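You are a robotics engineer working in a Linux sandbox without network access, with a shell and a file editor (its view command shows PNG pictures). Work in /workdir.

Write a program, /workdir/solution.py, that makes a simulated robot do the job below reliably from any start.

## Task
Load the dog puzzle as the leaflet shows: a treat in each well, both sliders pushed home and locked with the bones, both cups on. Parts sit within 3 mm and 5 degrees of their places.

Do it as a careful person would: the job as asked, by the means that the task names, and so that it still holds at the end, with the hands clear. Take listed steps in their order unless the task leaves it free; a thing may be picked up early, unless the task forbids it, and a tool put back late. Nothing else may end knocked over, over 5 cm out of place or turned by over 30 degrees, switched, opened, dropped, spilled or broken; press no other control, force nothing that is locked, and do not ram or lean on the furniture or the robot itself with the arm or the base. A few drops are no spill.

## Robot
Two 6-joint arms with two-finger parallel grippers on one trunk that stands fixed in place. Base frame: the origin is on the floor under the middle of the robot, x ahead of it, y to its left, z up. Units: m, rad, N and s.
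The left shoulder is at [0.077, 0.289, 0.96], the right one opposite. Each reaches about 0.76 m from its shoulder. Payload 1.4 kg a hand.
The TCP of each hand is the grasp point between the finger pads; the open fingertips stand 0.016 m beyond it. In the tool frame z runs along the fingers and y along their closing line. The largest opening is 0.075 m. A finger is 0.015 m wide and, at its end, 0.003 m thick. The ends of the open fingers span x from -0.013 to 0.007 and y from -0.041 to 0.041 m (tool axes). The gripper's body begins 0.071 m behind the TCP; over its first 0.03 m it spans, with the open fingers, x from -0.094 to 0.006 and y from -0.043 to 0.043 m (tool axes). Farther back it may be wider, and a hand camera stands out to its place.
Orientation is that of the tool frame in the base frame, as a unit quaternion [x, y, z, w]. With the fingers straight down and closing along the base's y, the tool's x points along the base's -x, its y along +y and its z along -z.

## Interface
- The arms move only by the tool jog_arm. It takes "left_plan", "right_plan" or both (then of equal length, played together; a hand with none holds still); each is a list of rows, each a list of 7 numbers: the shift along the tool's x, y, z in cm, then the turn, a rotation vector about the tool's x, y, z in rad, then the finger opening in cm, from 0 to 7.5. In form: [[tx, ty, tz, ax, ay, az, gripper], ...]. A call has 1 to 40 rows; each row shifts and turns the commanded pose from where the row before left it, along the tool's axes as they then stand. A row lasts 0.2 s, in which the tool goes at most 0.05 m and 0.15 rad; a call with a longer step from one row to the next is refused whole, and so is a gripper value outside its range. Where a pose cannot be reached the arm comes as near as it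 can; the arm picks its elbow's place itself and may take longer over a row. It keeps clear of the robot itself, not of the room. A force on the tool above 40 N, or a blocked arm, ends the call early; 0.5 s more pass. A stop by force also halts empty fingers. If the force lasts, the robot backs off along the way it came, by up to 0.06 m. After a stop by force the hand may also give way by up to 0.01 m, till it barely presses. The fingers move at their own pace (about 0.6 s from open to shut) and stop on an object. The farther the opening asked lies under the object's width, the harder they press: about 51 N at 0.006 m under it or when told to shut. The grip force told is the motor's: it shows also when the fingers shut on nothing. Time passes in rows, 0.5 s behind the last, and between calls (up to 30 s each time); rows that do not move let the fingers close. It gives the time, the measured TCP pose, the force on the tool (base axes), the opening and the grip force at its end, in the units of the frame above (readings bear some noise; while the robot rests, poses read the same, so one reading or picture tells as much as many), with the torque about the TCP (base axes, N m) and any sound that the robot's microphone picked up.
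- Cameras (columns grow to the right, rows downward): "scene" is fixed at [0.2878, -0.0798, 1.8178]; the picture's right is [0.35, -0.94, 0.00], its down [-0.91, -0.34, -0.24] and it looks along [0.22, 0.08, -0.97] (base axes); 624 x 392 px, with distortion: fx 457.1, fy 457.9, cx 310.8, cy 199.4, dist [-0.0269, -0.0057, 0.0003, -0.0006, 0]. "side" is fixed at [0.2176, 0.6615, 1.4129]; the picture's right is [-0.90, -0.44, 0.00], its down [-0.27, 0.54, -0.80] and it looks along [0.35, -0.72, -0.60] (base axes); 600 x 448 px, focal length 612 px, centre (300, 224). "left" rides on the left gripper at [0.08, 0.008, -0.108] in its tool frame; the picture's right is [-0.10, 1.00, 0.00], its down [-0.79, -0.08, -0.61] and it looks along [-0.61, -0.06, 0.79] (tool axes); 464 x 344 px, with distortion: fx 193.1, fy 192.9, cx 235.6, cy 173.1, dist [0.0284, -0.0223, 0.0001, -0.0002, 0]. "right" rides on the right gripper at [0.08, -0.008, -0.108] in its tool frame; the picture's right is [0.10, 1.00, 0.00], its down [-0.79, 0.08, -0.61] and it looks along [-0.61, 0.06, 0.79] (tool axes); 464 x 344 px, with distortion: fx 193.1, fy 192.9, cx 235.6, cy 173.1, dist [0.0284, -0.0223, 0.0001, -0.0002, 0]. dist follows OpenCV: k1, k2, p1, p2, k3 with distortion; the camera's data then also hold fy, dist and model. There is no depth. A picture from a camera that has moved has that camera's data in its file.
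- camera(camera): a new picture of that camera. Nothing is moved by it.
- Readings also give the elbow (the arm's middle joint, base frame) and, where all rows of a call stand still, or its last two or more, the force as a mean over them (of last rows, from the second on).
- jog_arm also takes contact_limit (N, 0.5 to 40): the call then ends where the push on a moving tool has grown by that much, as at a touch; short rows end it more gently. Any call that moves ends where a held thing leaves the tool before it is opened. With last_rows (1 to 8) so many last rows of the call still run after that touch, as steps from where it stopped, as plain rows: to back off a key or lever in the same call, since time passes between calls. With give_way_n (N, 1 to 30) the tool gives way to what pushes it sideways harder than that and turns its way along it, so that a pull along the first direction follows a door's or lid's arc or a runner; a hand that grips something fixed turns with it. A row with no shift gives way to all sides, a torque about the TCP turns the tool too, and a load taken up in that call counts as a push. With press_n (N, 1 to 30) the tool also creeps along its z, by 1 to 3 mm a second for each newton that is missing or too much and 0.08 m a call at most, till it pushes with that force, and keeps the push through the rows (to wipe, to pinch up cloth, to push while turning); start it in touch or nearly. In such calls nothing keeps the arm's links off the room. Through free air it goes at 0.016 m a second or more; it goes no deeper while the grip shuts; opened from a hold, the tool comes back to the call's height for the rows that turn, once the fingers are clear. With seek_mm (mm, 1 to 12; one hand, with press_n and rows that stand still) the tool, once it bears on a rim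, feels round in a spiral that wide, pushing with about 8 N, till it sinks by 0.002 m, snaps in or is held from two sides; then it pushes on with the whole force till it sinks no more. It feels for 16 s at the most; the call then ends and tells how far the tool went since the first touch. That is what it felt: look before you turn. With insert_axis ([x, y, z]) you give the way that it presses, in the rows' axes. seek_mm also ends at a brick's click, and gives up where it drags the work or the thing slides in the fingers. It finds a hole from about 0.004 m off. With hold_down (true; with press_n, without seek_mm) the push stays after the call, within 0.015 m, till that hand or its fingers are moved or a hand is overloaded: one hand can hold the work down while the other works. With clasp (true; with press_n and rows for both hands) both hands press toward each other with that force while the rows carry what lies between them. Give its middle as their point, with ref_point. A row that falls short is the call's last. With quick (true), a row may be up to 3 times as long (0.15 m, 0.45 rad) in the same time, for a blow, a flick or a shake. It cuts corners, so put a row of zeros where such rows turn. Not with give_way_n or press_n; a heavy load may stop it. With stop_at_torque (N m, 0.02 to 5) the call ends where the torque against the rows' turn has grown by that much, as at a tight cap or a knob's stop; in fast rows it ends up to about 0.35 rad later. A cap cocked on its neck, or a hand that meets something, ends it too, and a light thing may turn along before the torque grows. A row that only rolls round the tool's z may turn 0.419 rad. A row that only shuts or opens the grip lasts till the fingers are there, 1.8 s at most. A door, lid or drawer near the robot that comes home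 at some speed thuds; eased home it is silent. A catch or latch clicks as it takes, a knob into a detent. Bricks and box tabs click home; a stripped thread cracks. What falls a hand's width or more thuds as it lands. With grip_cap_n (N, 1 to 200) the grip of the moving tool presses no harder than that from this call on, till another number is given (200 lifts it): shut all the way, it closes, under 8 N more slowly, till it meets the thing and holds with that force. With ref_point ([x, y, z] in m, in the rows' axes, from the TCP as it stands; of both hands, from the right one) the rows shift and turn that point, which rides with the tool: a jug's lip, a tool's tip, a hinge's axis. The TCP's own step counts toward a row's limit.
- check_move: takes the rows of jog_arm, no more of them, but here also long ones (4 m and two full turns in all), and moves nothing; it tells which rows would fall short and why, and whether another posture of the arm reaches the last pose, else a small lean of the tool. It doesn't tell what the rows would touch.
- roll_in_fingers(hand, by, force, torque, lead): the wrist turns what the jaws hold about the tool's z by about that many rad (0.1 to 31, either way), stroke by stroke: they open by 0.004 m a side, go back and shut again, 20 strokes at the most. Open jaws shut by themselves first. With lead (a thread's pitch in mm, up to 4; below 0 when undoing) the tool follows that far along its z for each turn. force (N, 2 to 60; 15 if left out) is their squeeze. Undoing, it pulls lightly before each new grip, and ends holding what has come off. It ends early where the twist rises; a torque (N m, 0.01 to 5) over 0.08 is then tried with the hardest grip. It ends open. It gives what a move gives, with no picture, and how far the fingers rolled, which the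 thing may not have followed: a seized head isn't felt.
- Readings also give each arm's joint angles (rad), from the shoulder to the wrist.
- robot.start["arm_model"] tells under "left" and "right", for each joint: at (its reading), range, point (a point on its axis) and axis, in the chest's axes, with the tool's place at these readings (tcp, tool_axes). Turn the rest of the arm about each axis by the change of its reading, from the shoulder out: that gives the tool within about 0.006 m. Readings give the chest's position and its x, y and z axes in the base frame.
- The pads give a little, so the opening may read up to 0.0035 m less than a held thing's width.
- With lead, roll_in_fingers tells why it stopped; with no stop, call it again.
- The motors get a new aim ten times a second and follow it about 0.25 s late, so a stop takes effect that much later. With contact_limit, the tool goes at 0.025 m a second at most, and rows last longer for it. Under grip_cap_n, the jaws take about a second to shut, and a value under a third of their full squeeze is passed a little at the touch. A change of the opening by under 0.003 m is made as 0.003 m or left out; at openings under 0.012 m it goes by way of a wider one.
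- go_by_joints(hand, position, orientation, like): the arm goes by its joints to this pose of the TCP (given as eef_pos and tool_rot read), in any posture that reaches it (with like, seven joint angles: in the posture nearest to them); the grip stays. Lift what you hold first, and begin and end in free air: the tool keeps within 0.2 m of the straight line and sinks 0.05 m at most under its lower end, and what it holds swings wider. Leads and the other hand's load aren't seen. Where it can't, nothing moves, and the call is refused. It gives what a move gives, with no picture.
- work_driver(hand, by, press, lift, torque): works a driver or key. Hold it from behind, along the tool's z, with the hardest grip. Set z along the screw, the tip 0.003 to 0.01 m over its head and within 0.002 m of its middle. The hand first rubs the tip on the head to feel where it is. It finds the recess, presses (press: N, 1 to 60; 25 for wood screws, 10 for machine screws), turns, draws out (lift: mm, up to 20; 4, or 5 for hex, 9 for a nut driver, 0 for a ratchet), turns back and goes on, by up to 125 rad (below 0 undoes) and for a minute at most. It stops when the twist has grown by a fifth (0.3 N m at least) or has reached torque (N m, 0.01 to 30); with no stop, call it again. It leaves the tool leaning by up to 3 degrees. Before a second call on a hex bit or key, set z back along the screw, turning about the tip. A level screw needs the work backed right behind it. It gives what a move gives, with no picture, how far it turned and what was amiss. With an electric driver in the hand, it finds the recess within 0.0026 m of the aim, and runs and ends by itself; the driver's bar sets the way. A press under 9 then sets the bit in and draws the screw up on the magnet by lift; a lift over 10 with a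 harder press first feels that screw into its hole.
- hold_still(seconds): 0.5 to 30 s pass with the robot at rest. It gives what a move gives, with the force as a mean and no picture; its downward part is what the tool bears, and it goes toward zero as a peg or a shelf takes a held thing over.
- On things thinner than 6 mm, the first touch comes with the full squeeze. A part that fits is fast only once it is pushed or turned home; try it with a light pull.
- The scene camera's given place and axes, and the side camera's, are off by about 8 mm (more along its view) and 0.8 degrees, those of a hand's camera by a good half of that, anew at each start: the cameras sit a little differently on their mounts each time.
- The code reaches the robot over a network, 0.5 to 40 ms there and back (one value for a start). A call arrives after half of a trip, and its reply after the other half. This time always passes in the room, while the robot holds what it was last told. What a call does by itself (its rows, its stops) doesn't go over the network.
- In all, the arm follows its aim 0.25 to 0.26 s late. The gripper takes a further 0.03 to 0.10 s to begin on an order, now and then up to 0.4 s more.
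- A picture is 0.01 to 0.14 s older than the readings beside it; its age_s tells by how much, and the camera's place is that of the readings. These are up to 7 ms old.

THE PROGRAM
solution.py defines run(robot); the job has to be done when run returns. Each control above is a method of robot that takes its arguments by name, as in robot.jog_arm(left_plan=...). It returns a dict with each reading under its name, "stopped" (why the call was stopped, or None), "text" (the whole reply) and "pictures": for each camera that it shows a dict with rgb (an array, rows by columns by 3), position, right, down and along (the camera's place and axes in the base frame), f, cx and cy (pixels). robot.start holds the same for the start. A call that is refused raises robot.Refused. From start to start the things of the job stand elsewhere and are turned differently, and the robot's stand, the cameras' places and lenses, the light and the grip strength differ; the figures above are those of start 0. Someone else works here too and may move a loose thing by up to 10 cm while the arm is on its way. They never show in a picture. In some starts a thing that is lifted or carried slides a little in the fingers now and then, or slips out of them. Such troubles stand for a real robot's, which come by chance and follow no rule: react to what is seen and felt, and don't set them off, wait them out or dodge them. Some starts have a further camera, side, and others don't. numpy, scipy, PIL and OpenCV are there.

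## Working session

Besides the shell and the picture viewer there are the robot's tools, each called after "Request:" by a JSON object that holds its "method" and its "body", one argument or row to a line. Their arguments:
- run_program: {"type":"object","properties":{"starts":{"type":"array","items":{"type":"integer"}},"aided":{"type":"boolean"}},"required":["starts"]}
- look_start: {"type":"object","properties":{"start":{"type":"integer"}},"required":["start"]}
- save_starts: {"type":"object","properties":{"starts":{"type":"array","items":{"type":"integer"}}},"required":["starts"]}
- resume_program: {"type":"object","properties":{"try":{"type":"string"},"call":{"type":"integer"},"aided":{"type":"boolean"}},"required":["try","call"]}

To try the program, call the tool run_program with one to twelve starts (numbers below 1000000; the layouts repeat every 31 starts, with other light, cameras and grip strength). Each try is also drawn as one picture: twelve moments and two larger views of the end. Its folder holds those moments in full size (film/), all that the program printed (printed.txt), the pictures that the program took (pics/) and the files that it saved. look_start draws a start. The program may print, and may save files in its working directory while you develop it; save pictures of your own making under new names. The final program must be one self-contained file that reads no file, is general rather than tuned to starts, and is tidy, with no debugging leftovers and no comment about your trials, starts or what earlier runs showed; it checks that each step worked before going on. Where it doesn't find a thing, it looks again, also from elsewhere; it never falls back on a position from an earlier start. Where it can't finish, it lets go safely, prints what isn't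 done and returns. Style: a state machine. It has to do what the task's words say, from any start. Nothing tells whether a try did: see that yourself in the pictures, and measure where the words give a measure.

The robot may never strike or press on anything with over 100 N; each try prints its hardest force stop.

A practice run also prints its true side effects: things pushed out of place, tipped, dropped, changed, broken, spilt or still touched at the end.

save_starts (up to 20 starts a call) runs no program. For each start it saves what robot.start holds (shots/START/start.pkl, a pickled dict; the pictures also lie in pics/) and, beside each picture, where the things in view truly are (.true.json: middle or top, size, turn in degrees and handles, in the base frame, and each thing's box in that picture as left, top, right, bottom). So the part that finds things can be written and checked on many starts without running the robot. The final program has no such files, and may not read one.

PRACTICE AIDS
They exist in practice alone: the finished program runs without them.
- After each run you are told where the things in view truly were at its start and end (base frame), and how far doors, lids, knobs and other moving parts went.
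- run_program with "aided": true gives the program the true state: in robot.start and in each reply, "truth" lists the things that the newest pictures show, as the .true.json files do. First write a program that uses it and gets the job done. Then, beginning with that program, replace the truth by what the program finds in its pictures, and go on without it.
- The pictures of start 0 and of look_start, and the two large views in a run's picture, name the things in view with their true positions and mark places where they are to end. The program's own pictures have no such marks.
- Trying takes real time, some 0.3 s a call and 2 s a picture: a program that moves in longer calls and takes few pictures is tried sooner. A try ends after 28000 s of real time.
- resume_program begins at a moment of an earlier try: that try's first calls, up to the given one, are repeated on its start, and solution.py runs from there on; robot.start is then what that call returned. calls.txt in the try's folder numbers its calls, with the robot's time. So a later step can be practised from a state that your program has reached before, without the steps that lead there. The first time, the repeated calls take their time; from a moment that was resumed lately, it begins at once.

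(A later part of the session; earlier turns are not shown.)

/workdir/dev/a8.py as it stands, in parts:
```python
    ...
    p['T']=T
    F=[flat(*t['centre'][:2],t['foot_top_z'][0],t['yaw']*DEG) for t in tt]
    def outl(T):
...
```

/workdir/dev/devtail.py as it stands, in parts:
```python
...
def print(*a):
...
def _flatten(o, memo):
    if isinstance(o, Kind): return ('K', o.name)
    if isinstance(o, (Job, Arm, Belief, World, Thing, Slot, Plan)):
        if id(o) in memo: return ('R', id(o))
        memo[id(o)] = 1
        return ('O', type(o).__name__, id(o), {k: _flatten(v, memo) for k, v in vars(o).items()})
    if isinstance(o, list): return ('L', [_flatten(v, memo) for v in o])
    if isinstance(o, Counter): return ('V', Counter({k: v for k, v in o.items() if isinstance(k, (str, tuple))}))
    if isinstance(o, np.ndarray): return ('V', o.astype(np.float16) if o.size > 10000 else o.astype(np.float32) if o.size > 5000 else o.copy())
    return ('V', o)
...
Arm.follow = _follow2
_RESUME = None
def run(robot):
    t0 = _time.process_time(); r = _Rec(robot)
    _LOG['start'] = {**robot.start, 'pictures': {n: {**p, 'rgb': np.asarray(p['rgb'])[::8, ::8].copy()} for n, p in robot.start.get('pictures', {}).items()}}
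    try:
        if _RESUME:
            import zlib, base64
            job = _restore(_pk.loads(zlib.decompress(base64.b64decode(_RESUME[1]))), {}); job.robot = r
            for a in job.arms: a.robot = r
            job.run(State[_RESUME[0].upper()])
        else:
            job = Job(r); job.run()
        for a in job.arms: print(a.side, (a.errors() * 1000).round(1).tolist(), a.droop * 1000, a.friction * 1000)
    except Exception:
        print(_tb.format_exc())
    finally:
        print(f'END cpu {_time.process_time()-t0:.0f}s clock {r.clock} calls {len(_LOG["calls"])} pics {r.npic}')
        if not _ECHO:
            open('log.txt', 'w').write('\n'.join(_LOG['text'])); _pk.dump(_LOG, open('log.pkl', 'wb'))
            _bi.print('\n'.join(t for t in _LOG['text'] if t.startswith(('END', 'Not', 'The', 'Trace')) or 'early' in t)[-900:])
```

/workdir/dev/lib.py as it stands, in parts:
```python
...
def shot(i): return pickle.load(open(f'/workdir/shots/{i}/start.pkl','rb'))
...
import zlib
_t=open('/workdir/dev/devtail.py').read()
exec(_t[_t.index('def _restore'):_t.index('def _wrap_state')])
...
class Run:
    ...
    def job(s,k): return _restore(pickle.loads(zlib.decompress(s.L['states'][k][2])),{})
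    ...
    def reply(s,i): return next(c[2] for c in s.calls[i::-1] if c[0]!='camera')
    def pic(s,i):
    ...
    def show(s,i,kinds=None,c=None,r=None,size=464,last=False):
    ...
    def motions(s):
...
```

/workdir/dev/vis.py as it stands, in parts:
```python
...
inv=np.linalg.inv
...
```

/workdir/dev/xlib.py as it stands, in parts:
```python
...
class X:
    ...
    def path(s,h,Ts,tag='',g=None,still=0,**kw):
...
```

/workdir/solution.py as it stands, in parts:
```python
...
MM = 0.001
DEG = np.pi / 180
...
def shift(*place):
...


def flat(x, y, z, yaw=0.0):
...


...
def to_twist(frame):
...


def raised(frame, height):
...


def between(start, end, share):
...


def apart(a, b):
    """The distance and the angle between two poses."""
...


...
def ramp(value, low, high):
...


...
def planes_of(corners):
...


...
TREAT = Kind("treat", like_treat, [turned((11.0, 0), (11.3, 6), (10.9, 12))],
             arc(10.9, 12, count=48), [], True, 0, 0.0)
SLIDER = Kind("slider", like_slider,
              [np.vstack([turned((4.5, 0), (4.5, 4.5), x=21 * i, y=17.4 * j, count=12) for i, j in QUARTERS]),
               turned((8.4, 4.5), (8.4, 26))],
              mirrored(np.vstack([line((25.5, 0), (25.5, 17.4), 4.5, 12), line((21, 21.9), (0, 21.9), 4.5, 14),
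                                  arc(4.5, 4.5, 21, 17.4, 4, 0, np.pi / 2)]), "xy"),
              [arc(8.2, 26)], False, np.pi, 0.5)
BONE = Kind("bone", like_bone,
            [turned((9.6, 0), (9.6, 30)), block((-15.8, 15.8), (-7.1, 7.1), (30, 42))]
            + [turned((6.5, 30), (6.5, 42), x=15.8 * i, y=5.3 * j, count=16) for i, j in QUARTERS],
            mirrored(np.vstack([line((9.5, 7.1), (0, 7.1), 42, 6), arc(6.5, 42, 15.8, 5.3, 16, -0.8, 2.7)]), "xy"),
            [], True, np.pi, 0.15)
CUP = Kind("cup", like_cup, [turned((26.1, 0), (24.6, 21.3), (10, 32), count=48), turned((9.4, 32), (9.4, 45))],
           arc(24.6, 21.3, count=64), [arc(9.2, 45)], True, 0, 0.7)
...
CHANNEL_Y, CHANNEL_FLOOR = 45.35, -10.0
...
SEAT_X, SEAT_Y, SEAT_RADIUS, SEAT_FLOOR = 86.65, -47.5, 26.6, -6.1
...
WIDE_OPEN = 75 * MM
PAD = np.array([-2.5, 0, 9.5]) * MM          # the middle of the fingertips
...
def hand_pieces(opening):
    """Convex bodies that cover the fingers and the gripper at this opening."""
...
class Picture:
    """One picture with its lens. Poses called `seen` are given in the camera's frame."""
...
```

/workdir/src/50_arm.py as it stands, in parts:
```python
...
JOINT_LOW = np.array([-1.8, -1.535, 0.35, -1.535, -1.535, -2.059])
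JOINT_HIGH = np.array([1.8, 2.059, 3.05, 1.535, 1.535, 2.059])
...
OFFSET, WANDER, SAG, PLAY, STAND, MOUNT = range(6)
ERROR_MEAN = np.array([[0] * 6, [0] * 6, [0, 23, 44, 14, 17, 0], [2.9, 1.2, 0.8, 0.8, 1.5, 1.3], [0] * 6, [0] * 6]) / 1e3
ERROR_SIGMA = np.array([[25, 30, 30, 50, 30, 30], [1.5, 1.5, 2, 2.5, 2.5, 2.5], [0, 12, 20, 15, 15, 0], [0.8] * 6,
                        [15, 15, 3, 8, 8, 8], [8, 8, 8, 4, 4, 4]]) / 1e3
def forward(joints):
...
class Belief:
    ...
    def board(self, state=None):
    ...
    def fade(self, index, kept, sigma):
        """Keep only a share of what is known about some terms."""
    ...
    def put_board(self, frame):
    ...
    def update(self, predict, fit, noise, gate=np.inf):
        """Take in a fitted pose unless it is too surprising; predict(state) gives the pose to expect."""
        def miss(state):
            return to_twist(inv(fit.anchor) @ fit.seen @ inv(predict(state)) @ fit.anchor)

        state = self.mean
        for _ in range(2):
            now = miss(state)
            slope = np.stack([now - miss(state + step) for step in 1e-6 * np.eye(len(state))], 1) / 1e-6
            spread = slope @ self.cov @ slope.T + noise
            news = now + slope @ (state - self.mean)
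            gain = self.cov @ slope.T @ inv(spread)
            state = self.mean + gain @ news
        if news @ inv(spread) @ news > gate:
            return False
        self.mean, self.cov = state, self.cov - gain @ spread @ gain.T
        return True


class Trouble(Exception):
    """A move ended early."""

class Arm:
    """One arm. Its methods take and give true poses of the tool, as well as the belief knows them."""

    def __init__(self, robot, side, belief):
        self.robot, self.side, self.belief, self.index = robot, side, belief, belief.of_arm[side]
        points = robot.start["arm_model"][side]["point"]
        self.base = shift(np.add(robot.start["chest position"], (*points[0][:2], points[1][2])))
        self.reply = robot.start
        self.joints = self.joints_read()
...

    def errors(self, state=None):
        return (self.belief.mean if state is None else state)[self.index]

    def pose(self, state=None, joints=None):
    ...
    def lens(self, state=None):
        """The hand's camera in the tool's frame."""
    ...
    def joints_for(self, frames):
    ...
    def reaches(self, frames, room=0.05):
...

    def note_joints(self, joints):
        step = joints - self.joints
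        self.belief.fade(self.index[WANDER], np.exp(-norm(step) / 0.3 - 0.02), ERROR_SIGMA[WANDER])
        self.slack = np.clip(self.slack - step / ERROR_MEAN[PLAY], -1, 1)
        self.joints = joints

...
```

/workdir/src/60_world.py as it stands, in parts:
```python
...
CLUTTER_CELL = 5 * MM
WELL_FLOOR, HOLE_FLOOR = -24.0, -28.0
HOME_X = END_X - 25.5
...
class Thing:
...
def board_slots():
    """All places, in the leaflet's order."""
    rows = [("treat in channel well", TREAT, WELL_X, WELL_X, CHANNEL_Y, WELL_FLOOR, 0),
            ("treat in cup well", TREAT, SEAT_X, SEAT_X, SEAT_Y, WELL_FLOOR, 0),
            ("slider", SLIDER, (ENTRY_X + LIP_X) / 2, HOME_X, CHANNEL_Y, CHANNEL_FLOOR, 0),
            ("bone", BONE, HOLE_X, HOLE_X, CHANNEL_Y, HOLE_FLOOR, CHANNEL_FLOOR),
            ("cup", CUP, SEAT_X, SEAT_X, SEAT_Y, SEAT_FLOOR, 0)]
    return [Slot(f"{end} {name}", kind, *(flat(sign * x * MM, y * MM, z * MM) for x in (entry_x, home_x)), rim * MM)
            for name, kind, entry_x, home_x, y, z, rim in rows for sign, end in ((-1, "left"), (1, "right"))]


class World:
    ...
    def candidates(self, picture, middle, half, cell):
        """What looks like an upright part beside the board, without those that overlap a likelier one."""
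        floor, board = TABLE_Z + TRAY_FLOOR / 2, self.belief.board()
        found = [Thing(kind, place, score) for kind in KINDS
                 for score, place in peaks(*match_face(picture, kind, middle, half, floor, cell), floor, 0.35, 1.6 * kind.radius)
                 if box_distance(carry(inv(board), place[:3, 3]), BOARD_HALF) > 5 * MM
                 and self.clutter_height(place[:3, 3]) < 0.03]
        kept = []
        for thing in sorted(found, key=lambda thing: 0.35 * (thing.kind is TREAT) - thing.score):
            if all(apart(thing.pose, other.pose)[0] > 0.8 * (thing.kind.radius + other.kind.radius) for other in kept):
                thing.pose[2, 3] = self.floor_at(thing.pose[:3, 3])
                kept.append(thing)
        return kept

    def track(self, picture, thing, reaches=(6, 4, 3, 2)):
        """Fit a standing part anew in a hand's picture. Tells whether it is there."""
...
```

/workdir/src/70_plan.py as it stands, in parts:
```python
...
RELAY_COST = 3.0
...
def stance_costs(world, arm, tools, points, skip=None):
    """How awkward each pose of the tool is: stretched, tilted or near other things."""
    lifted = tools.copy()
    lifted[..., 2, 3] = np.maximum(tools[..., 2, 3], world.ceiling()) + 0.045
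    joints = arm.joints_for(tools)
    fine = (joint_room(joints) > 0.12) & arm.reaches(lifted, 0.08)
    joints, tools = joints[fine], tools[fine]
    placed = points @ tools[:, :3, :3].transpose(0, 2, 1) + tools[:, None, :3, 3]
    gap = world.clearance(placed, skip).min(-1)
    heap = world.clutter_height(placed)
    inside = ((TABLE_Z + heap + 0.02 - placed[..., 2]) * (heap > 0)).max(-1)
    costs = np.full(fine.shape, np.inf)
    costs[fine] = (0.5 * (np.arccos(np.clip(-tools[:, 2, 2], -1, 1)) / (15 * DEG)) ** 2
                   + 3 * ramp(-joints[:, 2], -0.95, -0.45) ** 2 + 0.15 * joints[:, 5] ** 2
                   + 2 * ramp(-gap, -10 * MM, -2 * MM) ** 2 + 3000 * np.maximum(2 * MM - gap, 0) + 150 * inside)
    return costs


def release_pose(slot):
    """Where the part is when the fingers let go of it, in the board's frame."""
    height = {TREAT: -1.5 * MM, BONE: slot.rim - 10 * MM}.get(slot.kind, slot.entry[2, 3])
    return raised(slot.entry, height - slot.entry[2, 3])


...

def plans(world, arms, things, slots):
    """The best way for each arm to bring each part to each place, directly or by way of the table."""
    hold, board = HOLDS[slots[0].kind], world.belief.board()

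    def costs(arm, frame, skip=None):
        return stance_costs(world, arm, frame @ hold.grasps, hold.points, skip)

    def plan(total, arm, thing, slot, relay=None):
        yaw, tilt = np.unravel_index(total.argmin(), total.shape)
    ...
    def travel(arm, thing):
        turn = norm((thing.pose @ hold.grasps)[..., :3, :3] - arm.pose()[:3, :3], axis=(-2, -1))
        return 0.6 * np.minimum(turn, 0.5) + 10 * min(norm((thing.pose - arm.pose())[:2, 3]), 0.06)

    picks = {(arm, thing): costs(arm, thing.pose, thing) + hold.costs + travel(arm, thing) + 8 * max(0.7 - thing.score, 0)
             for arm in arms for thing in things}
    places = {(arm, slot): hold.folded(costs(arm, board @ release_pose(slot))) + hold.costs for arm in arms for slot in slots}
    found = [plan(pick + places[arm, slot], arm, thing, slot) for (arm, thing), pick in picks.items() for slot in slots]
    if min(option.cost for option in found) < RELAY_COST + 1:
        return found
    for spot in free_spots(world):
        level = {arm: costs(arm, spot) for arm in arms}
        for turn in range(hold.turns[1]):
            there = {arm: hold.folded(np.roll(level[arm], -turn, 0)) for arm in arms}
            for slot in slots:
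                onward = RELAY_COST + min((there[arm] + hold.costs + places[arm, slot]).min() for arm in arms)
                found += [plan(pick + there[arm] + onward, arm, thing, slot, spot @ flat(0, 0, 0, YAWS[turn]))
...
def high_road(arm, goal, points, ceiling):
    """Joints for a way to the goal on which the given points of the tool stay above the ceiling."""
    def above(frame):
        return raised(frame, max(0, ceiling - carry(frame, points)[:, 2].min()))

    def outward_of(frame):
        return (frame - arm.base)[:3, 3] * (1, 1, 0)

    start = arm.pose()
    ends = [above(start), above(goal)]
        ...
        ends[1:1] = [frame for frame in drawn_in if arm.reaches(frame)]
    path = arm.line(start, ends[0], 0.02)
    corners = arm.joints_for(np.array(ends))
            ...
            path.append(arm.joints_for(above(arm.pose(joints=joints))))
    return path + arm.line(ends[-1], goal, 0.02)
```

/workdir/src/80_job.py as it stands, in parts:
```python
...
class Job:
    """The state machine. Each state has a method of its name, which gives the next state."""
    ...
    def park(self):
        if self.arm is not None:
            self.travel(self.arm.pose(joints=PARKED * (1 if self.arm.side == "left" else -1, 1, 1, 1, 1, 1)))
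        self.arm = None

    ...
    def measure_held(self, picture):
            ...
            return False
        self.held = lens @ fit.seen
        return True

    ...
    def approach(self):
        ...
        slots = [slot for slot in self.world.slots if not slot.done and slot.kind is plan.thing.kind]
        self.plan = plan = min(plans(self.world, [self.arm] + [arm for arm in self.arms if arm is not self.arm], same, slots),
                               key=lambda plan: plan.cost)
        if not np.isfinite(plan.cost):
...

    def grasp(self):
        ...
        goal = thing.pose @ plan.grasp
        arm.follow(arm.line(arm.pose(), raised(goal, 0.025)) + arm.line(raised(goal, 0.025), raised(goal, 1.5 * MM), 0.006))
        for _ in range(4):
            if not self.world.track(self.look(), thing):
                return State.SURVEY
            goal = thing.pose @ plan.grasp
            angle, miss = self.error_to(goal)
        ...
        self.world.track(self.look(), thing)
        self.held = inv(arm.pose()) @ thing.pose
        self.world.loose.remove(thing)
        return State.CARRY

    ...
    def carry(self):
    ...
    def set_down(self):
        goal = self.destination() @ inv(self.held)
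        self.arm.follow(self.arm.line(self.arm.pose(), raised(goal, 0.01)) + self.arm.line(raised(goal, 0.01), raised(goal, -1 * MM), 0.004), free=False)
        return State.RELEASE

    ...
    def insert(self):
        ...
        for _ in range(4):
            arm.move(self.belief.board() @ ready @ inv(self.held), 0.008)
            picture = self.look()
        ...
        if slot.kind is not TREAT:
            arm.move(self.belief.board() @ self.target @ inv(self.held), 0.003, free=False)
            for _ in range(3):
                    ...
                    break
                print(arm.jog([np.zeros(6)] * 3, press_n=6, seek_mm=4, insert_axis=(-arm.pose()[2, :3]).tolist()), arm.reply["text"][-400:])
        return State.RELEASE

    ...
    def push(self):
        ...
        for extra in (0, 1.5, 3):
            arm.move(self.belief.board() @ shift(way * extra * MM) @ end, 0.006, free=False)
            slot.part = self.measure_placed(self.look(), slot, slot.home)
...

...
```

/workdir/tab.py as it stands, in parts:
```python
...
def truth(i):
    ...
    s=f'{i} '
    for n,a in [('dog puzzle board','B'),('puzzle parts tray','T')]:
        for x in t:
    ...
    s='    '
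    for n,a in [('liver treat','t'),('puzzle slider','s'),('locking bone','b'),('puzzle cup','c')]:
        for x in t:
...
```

View /workdir/runs/007_start8/film.png

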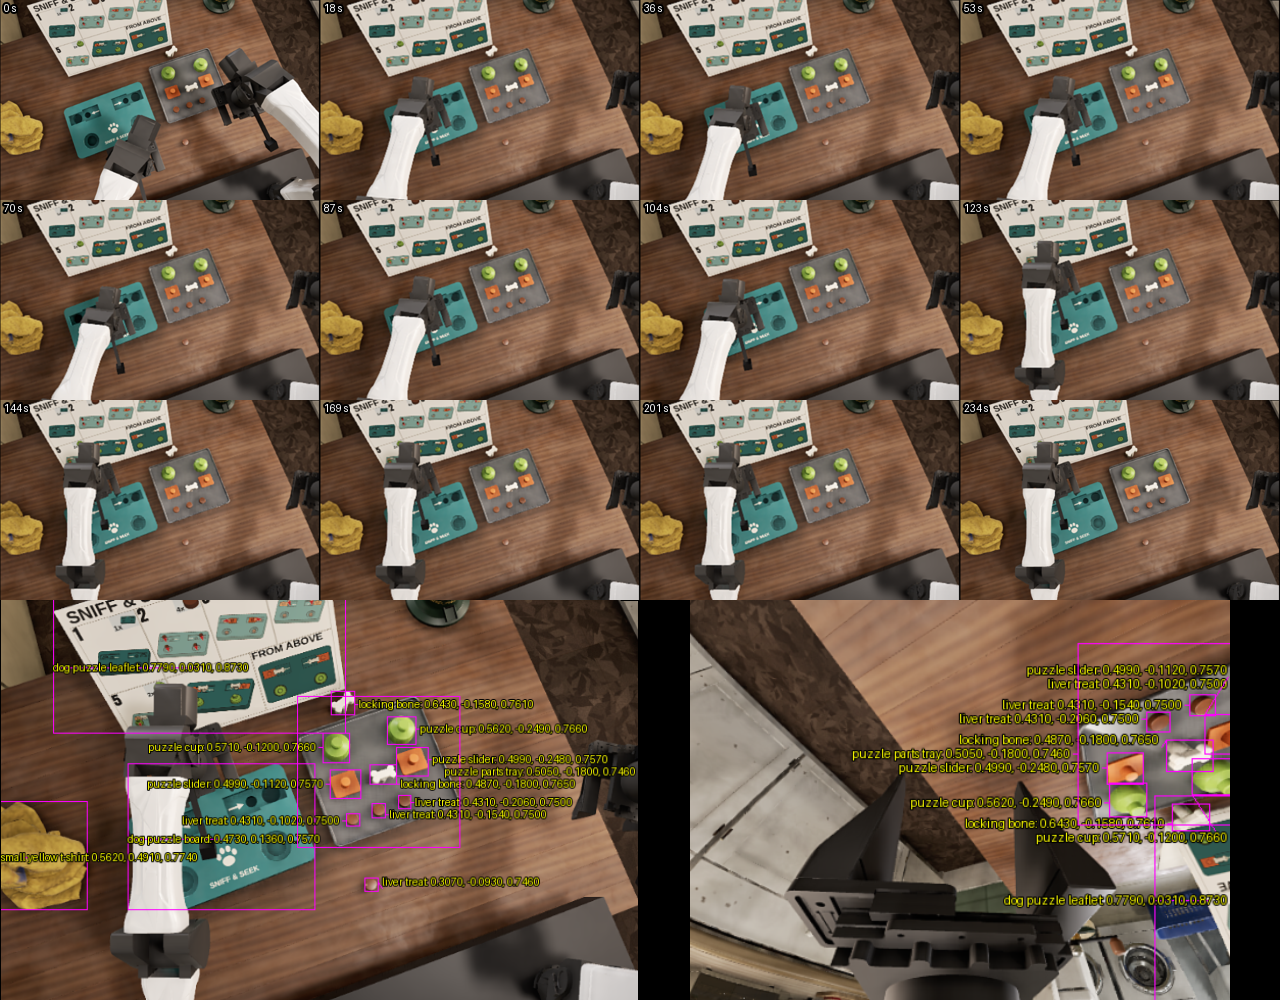

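```bash
cd /workdir
python3 - <<'E'
p='src/50_arm.py'; s=open(p).read()
a=s.index("class Arm:"); b=s.index("    def errors(self")
s=s[:a]+'''class Lag:
    """How far a joint rests short of its aim: a droop, and a friction against the way it came. Learnt on the way."""

    def __init__(self):
        self.terms = np.r_[np.zeros(6), 2.5, 7, 5, 5.5, 4, 4.5] / 1e3
        self.cov = np.diag(np.square(np.r_[1.5, 4, 4, 3, 2, 2, 1.2, 3, 3, 2, 2, 2] / 1e3))

    def of(self, heading):
        return self.terms[:6] + heading * self.terms[6:]

    def learn(self, joints, heading, lag):
        steps = inv(forward(joints)) @ forward(joints + 1e-5 * np.eye(6))
        to_joints = inv(np.stack([to_twist(step) for step in steps], 1) / 1e-5)
        noise = to_joints @ np.diag(np.square([0.002] * 3 + [0.6 * MM] * 3)) @ to_joints.T
        noise += np.diag(np.where(heading == 0, 1, 0.002) ** 2)
        slope = np.c_[np.eye(6), np.diag(heading)]
        self.cov += np.diag(np.r_[np.full(6, 0.0004), np.full(6, 0.0001)] ** 2)
        gain = self.cov @ slope.T @ inv(slope @ self.cov @ slope.T + noise)
        self.terms += gain @ (lag - self.of(heading))
        self.cov -= gain @ slope @ self.cov


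def eased(corners, pace):
    """Joints at even steps along a list of joints; the last steps grow ever shorter."""
    frames = forward(corners)
    lengths = [distance + 0.3 * angle + 1e-9 for distance, angle in map(apart, frames[:-1], frames[1:])]
    along = np.r_[0, np.cumsum(np.maximum(lengths, 0.25 * np.abs(np.diff(corners, axis=0)).max(1)))]
    stops, step = [along[-1]], 0.8 * MM
    while stops[0] > 0:
        stops.insert(0, max(stops[0] - min(step, pace), 0))
        step *= 1.8
    return np.stack([np.interp(stops, along, column) for column in corners.T], 1)


class Arm:
    """One arm. Its methods take and give true poses of the tool, as well as the belief knows them."""

    def __init__(self, robot, side, belief):
        self.robot, self.side, self.belief, self.index = robot, side, belief, belief.of_arm[side]
        self.mirror = -1 if side == "left" else 1
        points = robot.start["arm_model"][side]["point"]
        self.base = shift(np.add(robot.start["chest position"], (*points[0][:2], points[1][2])))
        self.reply = robot.start
        self.joints = self.joints_read()
        self.aim, self.aim_known = self.joints, False
        self.slack = np.zeros(6)                # where each joint lies in its play, from -1 to 1
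        self.lag = Lag()
        self.opening = WIDE_OPEN
        self.mount = inv(self.base @ forward(self.joints)) @ Picture(robot.start["pictures"][side]).told

    def read(self, name):
        return self.reply[f"{self.side}_{name}"]

    def joints_read(self):
        turn, shoulder, _, elbow, pitch, sway, roll = self.read("joint angles")
        return np.array([self.mirror * turn, shoulder, elbow, pitch, self.mirror * (sway - np.pi / 2), self.mirror * roll])

'''+s[b:]
a=s.index("    def note_joints"); 
s=s[:a]+'''    def take(self, reply):
        self.reply, before = reply, self.joints
        self.joints = self.joints_read()
        step = self.joints - before
        self.belief.fade(self.index[WANDER], np.exp(-norm(step) / 0.3 - 0.05), ERROR_SIGMA[WANDER])
        self.slack = np.clip(self.slack - step / ERROR_MEAN[PLAY], -1, 1)

    def jog(self, rows, **options):
        """Play rows of (turn, shift) with the present opening. Tells why they ended early, if they did."""
        plan = [[*map(float, np.r_[100 * row[3:], row[:3]]), round(100 * self.opening, 2)] for row in rows]
        self.take(self.robot.jog_arm(**{f"{self.side}_plan": plan}, **options))
        early = self.reply["stopped"] or next((key for key in self.reply if "out of reach" in key), None)
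        if early or "press_n" in options:
            self.aim, self.aim_known = self.joints + self.lag.of(0), False
        return early

    def follow(self, path, pace=0.04, free=True):
        """Move through a list of joints, leading each joint by its lag and its play."""
        aims, last, lead, heading = [self.aim], self.joints, self.aim - self.joints, np.zeros(6)
        for joints in path:
            moves = np.abs(joints - last) > 0.0008
            heading, last = np.where(moves, np.sign(joints - last), heading), np.where(moves, joints, last)
            play = np.abs(self.errors()[PLAY]) * (heading + self.slack)
            lead = np.where(moves, self.lag.of(heading) + play, lead)
            aims.append(np.clip(last + lead, JOINT_LOW + 0.003, JOINT_HIGH - 0.003))
        frames = forward(eased(np.array(aims), pace))
        rows = [to_twist(step) for step in inv(frames[:-1]) @ frames[1:]]
        self.aim = aims[-1]
        for first in range(0, len(rows), 40):
            early = self.jog(rows[first:first + 40])
            if early:
                raise Trouble(early)
        if len(path) > 2:
            self.slack = np.where(heading != 0, -heading, self.slack)
        if free and self.aim_known:
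            self.lag.learn(self.joints, heading, self.aim - self.joints)

    def line(self, start, end):
        distance, angle = apart(start, end)
        count = int(max(distance / 0.012, angle / 0.1)) + 1
        return [self.joints_for(between(start, end, (k + 1) / count)) for k in range(count)]

    def move(self, *goals, pace=0.015, free=True):
        """Go through poses in straight lines."""
        corners = [self.pose(), *goals]
        self.follow([joints for ends in zip(corners, corners[1:]) for joints in self.line(*ends)], pace, free)

    def go_by_joints(self, joints):
        """Go through free air to a pose that is given whole, after which the aim is known again."""
        goal = self.base @ forward(joints)
        turn, shoulder, elbow, pitch, sway, roll = map(float, joints)
        self.take(self.robot.go_by_joints(
            hand=self.side, position=goal[:3, 3].tolist(), orientation=Rotation.from_matrix(goal[:3, :3]).as_quat().tolist(),
            like=[self.mirror * turn, shoulder, 0.0, elbow, pitch, np.pi / 2 + self.mirror * sway, self.mirror * roll]))
        self.aim, self.aim_known = joints, not self.reply["stopped"]

    def grip(self, opening, force=None):
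        self.opening = float(np.clip(opening, 0, WIDE_OPEN))
        self.jog([np.zeros(6)], **({"grip_cap_n": force} if force else {}))

    def look(self):
        picture = Picture(self.robot.camera(camera=self.side)["pictures"][self.side])
        picture.camera = self.pose() @ self.lens()
        picture.blockers = [planes_of(piece) @ self.lens() for piece in hand_pieces(self.read("opening"))]
        return picture
'''
open(p,'w').write(s)

p='src/60_world.py'; s=open(p).read()
s=s.replace("WELL_FLOOR, HOLE_FLOOR = -24.0, -28.0","CHANNEL_WELL_FLOOR, CUP_WELL_FLOOR, HOLE_FLOOR = -25.0, -14.0, -28.0")
s=s.replace("CHANNEL_Y, WELL_FLOOR, 0)","CHANNEL_Y, CHANNEL_WELL_FLOOR, CHANNEL_FLOOR)").replace("SEAT_Y, WELL_FLOOR, 0)","SEAT_Y, CUP_WELL_FLOOR, SEAT_FLOOR)")
s=s.replace("floor, 0.35, 1.6 * kind.radius)","floor, 0.5, 1.6 * kind.radius)")
open(p,'w').write(s)

p='src/70_plan.py'; s=open(p).read()
s=s.replace('''(0.5 * (np.arccos(np.clip(-tools[:, 2, 2], -1, 1)) / (15 * DEG)) ** 2
                   + 3 * ramp(-joints[:, 2], -0.95, -0.45) ** 2 + 0.15 * joints[:, 5] ** 2''','''((np.arccos(np.clip(-tools[:, 2, 2], -1, 1)) / (24 * DEG)) ** 3
                   + 4 * ramp(-joints[:, 2], -1.15, -0.5) ** 2 + 0.25 * joints[:, 5] ** 2''')
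s=s.replace("arm.reaches(lifted, 0.08)","arm.reaches(lifted, 0.1)")
s=s.replace("height = {TREAT: -1.5 * MM,","height = {TREAT: slot.rim + 0.5 * MM,")
s=s.replace("def plans(world, arms, things, slots):","def plans(world, arms, things, slots, inertia=1.0):")
s=s.replace("return 0.6 * np.minimum(turn, 0.5) + 10 * min(norm((thing.pose - arm.pose())[:2, 3]), 0.06)","return inertia * (0.6 * np.minimum(turn, 0.5) + 10 * min(norm((thing.pose - arm.pose())[:2, 3]), 0.06))")
s=s.replace("arm.line(start, ends[0], 0.02)","arm.line(start, ends[0])").replace("arm.line(ends[-1], goal, 0.02)","arm.line(ends[-1], goal)")
s=s.replace("< RELAY_COST + 1:","< RELAY_COST + 1.5:")
open(p,'w').write(s)

p='src/80_job.py'; s=open(p).read()
s=s.replace('PARKED * (1 if self.arm.side == "left" else -1, 1, 1, 1, 1, 1)','PARKED * (-self.arm.mirror, 1, 1, 1, 1, 1)')
s=s.replace('''min(plans(self.world, [self.arm] + [arm for arm in self.arms if arm is not self.arm], same, slots),
                               key=lambda plan: plan.cost)''','''min(plans(self.world, self.arms, same, slots, 5), key=lambda plan: plan.cost)''')
s=s.replace("arm.follow(arm.line(arm.pose(), raised(goal, 0.025)) + arm.line(raised(goal, 0.025), raised(goal, 1.5 * MM), 0.006))","arm.move(raised(goal, 0.025), raised(goal, 1 * MM))")
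s=s.replace('''        self.world.track(self.look(), thing)
        self.held = inv(arm.pose()) @ thing.pose
''','''        self.held = inv(arm.pose()) @ thing.pose
        self.held = shift(0, -carry(self.held, carry(plan.grasp, PAD))[1], 0) @ self.held
''')
s=s.replace("self.arm.follow(self.arm.line(self.arm.pose(), raised(goal, 0.01)) + self.arm.line(raised(goal, 0.01), raised(goal, -1 * MM), 0.004), free=False)","self.arm.move(raised(goal, 0.01), raised(goal, -1 * MM), free=False)")
s=s.replace("ready @ inv(self.held), 0.008)","ready @ inv(self.held))").replace("self.target @ inv(self.held), 0.003, free=False)","self.target @ inv(self.held), pace=0.003, free=False)").replace("@ end, 0.006, free=False)","@ end, pace=0.008, free=False)")
s=s.replace('''        self.held = lens @ fit.seen
''','''        print("   held", fit.agree, round(fit.share, 2), to_twist(inv(shift(PAD)) @ lens @ fit.seen @ inv(self.held) @ shift(PAD)) / np.repeat([DEG, MM], 3))
        self.held = lens @ fit.seen
''')
s=s.replace('''        for _ in range(4):
            arm.move(self.belief.board() @ ready''','''        for _ in range(2):
            arm.move(self.belief.board() @ ready''')
s=s.replace('''arm.reply["text"][-400:])''','''{k: v for k, v in arm.reply.items() if not k.startswith(("left_", "right_", "chest", "text", "truth", "pict"))})''')
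open(p,'w').write(s)

p='dev/devtail.py'; s=open(p).read()
s=s.replace("Slot, Plan))","Slot, Plan, Lag))").replace("a.droop * 1000, a.friction * 1000","a.lag.terms * 1000")
s=s.replace('''            job = Job(r); job.run()
''','''            job = Job(r)
            for sl in job.world.slots: sl.done = sl.kind.name in _SKIP
            job.run()
''').replace("_RESUME = None\n","_RESUME = None\n_SKIP = ()\n")
open(p,'w').write(s)
E
./build.sh dev; echo "_SKIP=('treat',)" >> solution.py
cat > dev/p1.py <<'E'
from lib import *
sys.path.insert(0,'..'); os.chdir('..')
from tab import truth
N={'liver treat':TREAT,'puzzle slider':SLIDER,'locking bone':BONE,'puzzle cup':CUP}
class FR: pass
for i in map(int,sys.argv[1:]):
    r=FR(); r.start=shot(i); J=Job(r); T=truth(i); W=J.world
    for t in T:
        P=flat(*t['centre'][:2],t['foot_top_z'][0],t['yaw']*DEG) if 'foot_top_z' in t else None
        if t['name']=='dog puzzle board': J.belief.put_board(P)
        if 'tray' in t['name']: W.tray=P@flat(0,0,0,np.pi/2)
        if t['name'] in N: W.loose.append(Thing(N[t['name']],P))
    s=f'{i}: '; t0=time.time()
    while True:
        todo=[x for x in W.slots if not x.done]
        if not todo: break
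        sl=[x for x in todo if x.kind is todo[0].kind]; th=[x for x in W.loose if x.kind is sl[0].kind]
        if not th: sl[0].done=True; continue
        p=min(plans(W,J.arms,th,sl),key=lambda p:p.cost); G=p.thing.pose@p.grasp
        s+=f"{p.thing.kind.name[0]}{p.arm.side[0].upper()}{np.degrees(np.arccos(min(1,-G[2,2]))):.0f}"+(f"w{p.width*1000:.0f}" if p.thing.kind is BONE else '')+f"({p.cost:.1f}){'>' if p.relay is not None else ' '}"
        if not np.isfinite(p.cost) or len(s)>300: break
        if p.relay is not None: p.thing.pose=p.relay
        else: W.loose.remove(p.thing); p.slot.done=True; p.slot.part=p.slot.home
    print(s,f'{time.time()-t0:.0f}s')
E
cd dev; python3 p1.py 0 2 4 7 8 9 14 15 22 26 28
```

```text
1624 solution.py
0: tL14(3.9) tL21(4.2) tR7(6.6)>tL14(3.4) tL28(7.3) sR14(5.3)>sL14(1.8) sR21(6.9)>sL21(2.4) bR14w45(13.7)>bL14w46(10.2) bR42w46(22.4) cR35(7.4) cL7(inf)  6s
2: tL0(2.3) tL0(2.4) tL7(3.0) tL14(3.3) sL14(1.5) sR7(4.3)>sL7(1.1) bL21w24(10.1) bR42w45(21.7)>bL0w24(7.4) cL28(4.4) cR21(5.9)>cL0(0.8)  5s
4: tL14(3.0) tL7(3.5) tL7(4.5) tL21(5.6) sL21(2.7) sR7(4.2)>sL0(1.1) bR7w45(10.0)>bL0w24(6.8) bR21w45(11.8)>bL7w24(7.0) cR21(5.3)>cL0(0.8) cL35(7.3)  6s
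7: tL14(3.1) tL21(4.2) tL7(4.3) tL28(7.6) sR0(4.1)>sL0(1.2) sL28(4.5) bR7w45(9.8)>bL0w24(6.9) bR35w45(16.7)>bL14w24(7.3) cR21(3.5) cR21(7.8)>cL21(2.3)  5s
8: tL0(2.5) tR14(3.0) tL21(4.3) tL28(6.6) sR0(3.9)>sL7(1.0) sR7(4.7)>sL14(1.6) bR0w45(10.1)>bL0w24(7.3) bR35w46(16.6) cR14(1.5) cR21(5.4)>cL0(0.8)  5s
9: tR7(2.6) tR0(5.2)>tL0(2.3) tR21(5.4) tR7(5.9)>tL7(2.9) sR0(4.1)>sL7(1.2) sR28(4.6) bR0w45(10.0)>bL7w24(7.3) bR35w46(18.1) cR14(1.4) cR35(7.4)  6s
14: tR21(4.7) tR7(5.4)>tL0(2.4) tR7(7.0)>tL21(4.0) tL28(10.2) sR14(5.8)>sL21(2.4) sR14(8.3)>sL28(4.2) bR14w45(14.1)>bL21w46(10.6) bL7w24(inf)  5s
15: tR7(3.0) tR7(3.8) tR0(6.1)>tL14(3.2) tL35(11.2) sR7(1.4) sR28(5.4) bR7w24(7.6) bR28w45(16.3)>bL21w24(9.4) cR21(2.3) cR21(6.4)>cL14(1.8)  4s
22: tL14(3.1) tR21(4.1) tL21(6.0) tR28(6.0) sR21(2.3) sR21(2.9) bR7w45(9.8)>bL0w24(6.9) bR42w46(20.1) cR21(5.3)>cL0(0.8) cR28(7.1)>cL0(0.8)  5s
26: tR7(2.6) tL21(4.2) tR21(4.6) tR0(6.1)>tL14(3.1) sR28(4.3) sR14(5.4)>sL14(1.8) bR28w24(11.4) bL7w24(inf)  3s
28: tL0(2.5) tL14(3.1) tL21(4.7) tR7(6.0)>tL7(2.8) sL28(4.3) sR0(4.2)>sL0(1.0) bR7w45(9.8)>bL0w24(6.9) bR21w45(11.4)>bL7w24(7.0) cR28(4.2) cR42(11.7)  6s
```

```bash
cd /workdir && ls -la . src dev runs 2>/dev/null | head -100 && wc -l src/*.py
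```

```text
.:
total 124
drwxr-xr-x  9 agent agent  4096 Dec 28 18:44 .
drwxr-xr-x 22 root  root   4096 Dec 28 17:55 ..
-rwxr-xr-x  1 agent agent   191 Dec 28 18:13 build.sh
drwxr-xr-x  2 agent agent  4096 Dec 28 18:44 dev
drwxr-xr-x  2 agent agent  4096 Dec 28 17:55 pics
drwxr-xr-x  9 agent agent  4096 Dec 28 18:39 runs
drwxr-xr-x 33 agent agent  4096 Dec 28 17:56 shots
-rw-r--r--  1 agent agent 77723 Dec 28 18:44 solution.py
drwxr-xr-x  2 agent agent  4096 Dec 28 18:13 src
drwxr-xr-x  3 agent agent  4096 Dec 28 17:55 start0
-rw-r--r--  1 agent agent  1340 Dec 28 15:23 tab.py
drwxr-xr-x  2 agent agent  4096 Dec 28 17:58 v

dev:
total 112
drwxr-xr-x 2 agent agent 4096 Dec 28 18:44 .
drwxr-xr-x 9 agent agent 4096 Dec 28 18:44 ..
-rw-r--r-- 1 agent agent 1261 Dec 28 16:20 a1.py
-rw-r--r-- 1 agent agent  926 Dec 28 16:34 a2.py
-rw-r--r-- 1 agent agent  830 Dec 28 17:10 a3.py
-rw-r--r-- 1 agent agent 2432 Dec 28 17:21 a4.py
-rw-r--r-- 1 agent agent 2128 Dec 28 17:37 a5.py
-rw-r--r-- 1 agent agent  572 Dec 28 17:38 a6.py
-rw-r--r-- 1 agent agent  676 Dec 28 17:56 a7.py
-rw-r--r-- 1 agent agent 4058 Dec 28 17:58 a8.py
-rw-r--r-- 1 agent agent 2939 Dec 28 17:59 a9.py
-rw-r--r-- 1 agent agent 5411 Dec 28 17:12 ba.py
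-rw-r--r-- 1 agent agent 6336 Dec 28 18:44 devtail.py
-rw-r--r-- 1 agent agent 1650 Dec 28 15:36 e1.py
-rw-r--r-- 1 agent agent 1527 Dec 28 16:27 e2.py
-rw-r--r-- 1 agent agent 1503 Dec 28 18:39 e3.py
-rw-r--r-- 1 agent agent 2027 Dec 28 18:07 k1.py
-rw-r--r-- 1 agent agent 1283 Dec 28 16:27 kin.py
-rw-r--r-- 1 agent agent 4249 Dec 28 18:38 lib.py
-rw-r--r-- 1 agent agent  977 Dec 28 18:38 m1.py
-rw-r--r-- 1 agent agent  843 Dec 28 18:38 m2.py
-rw-r--r-- 1 agent agent 1369 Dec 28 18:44 p1.py
-rw-r--r-- 1 agent agent 1335 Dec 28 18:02 t1.py
-rw-r--r-- 1 agent agent 1558 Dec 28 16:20 vis.py
-rw-r--r-- 1 agent agent 2560 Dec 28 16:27 xlib.py

runs:
total 36
drwxr-xr-x 9 agent agent 4096 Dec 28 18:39 .
drwxr-xr-x 9 agent agent 4096 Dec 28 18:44 ..
drwxr-xr-x 3 agent agent 4096 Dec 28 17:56 003_start8
drwxr-xr-x 2 agent agent 4096 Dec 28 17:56 004_start8
drwxr-xr-x 2 agent agent 4096 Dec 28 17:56 005_start15
drwxr-xr-x 2 agent agent 4096 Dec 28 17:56 005_start8
drwxr-xr-x 2 agent agent 4096 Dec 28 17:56 005_start9
drwxr-xr-x 4 agent agent 4096 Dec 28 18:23 006_start8
drwxr-xr-x 4 agent agent 4096 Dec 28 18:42 007_start8

src:
total 92
drwxr-xr-x 2 agent agent  4096 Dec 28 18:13 .
drwxr-xr-x 9 agent agent  4096 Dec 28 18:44 ..
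-rw-r--r-- 1 agent agent  3508 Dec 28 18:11 10_geometry.py
-rw-r--r-- 1 agent agent  9410 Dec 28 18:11 20_shapes.py
-rw-r--r-- 1 agent agent  7747 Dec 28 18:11 30_picture.py
-rw-r--r-- 1 agent agent  7128 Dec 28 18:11 40_finders.py
-rw-r--r-- 1 agent agent 12539 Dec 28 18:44 50_arm.py
-rw-r--r-- 1 agent agent  7546 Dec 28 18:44 60_world.py
-rw-r--r-- 1 agent agent  6799 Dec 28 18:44 70_plan.py
-rw-r--r-- 1 agent agent 16693 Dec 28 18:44 80_job.py
  126 src/10_geometry.py
  206 src/20_shapes.py
  148 src/30_picture.py
  135 src/40_finders.py
  250 src/50_arm.py
  144 src/60_world.py
  139 src/70_plan.py
  364 src/80_job.py
 1512 total
```

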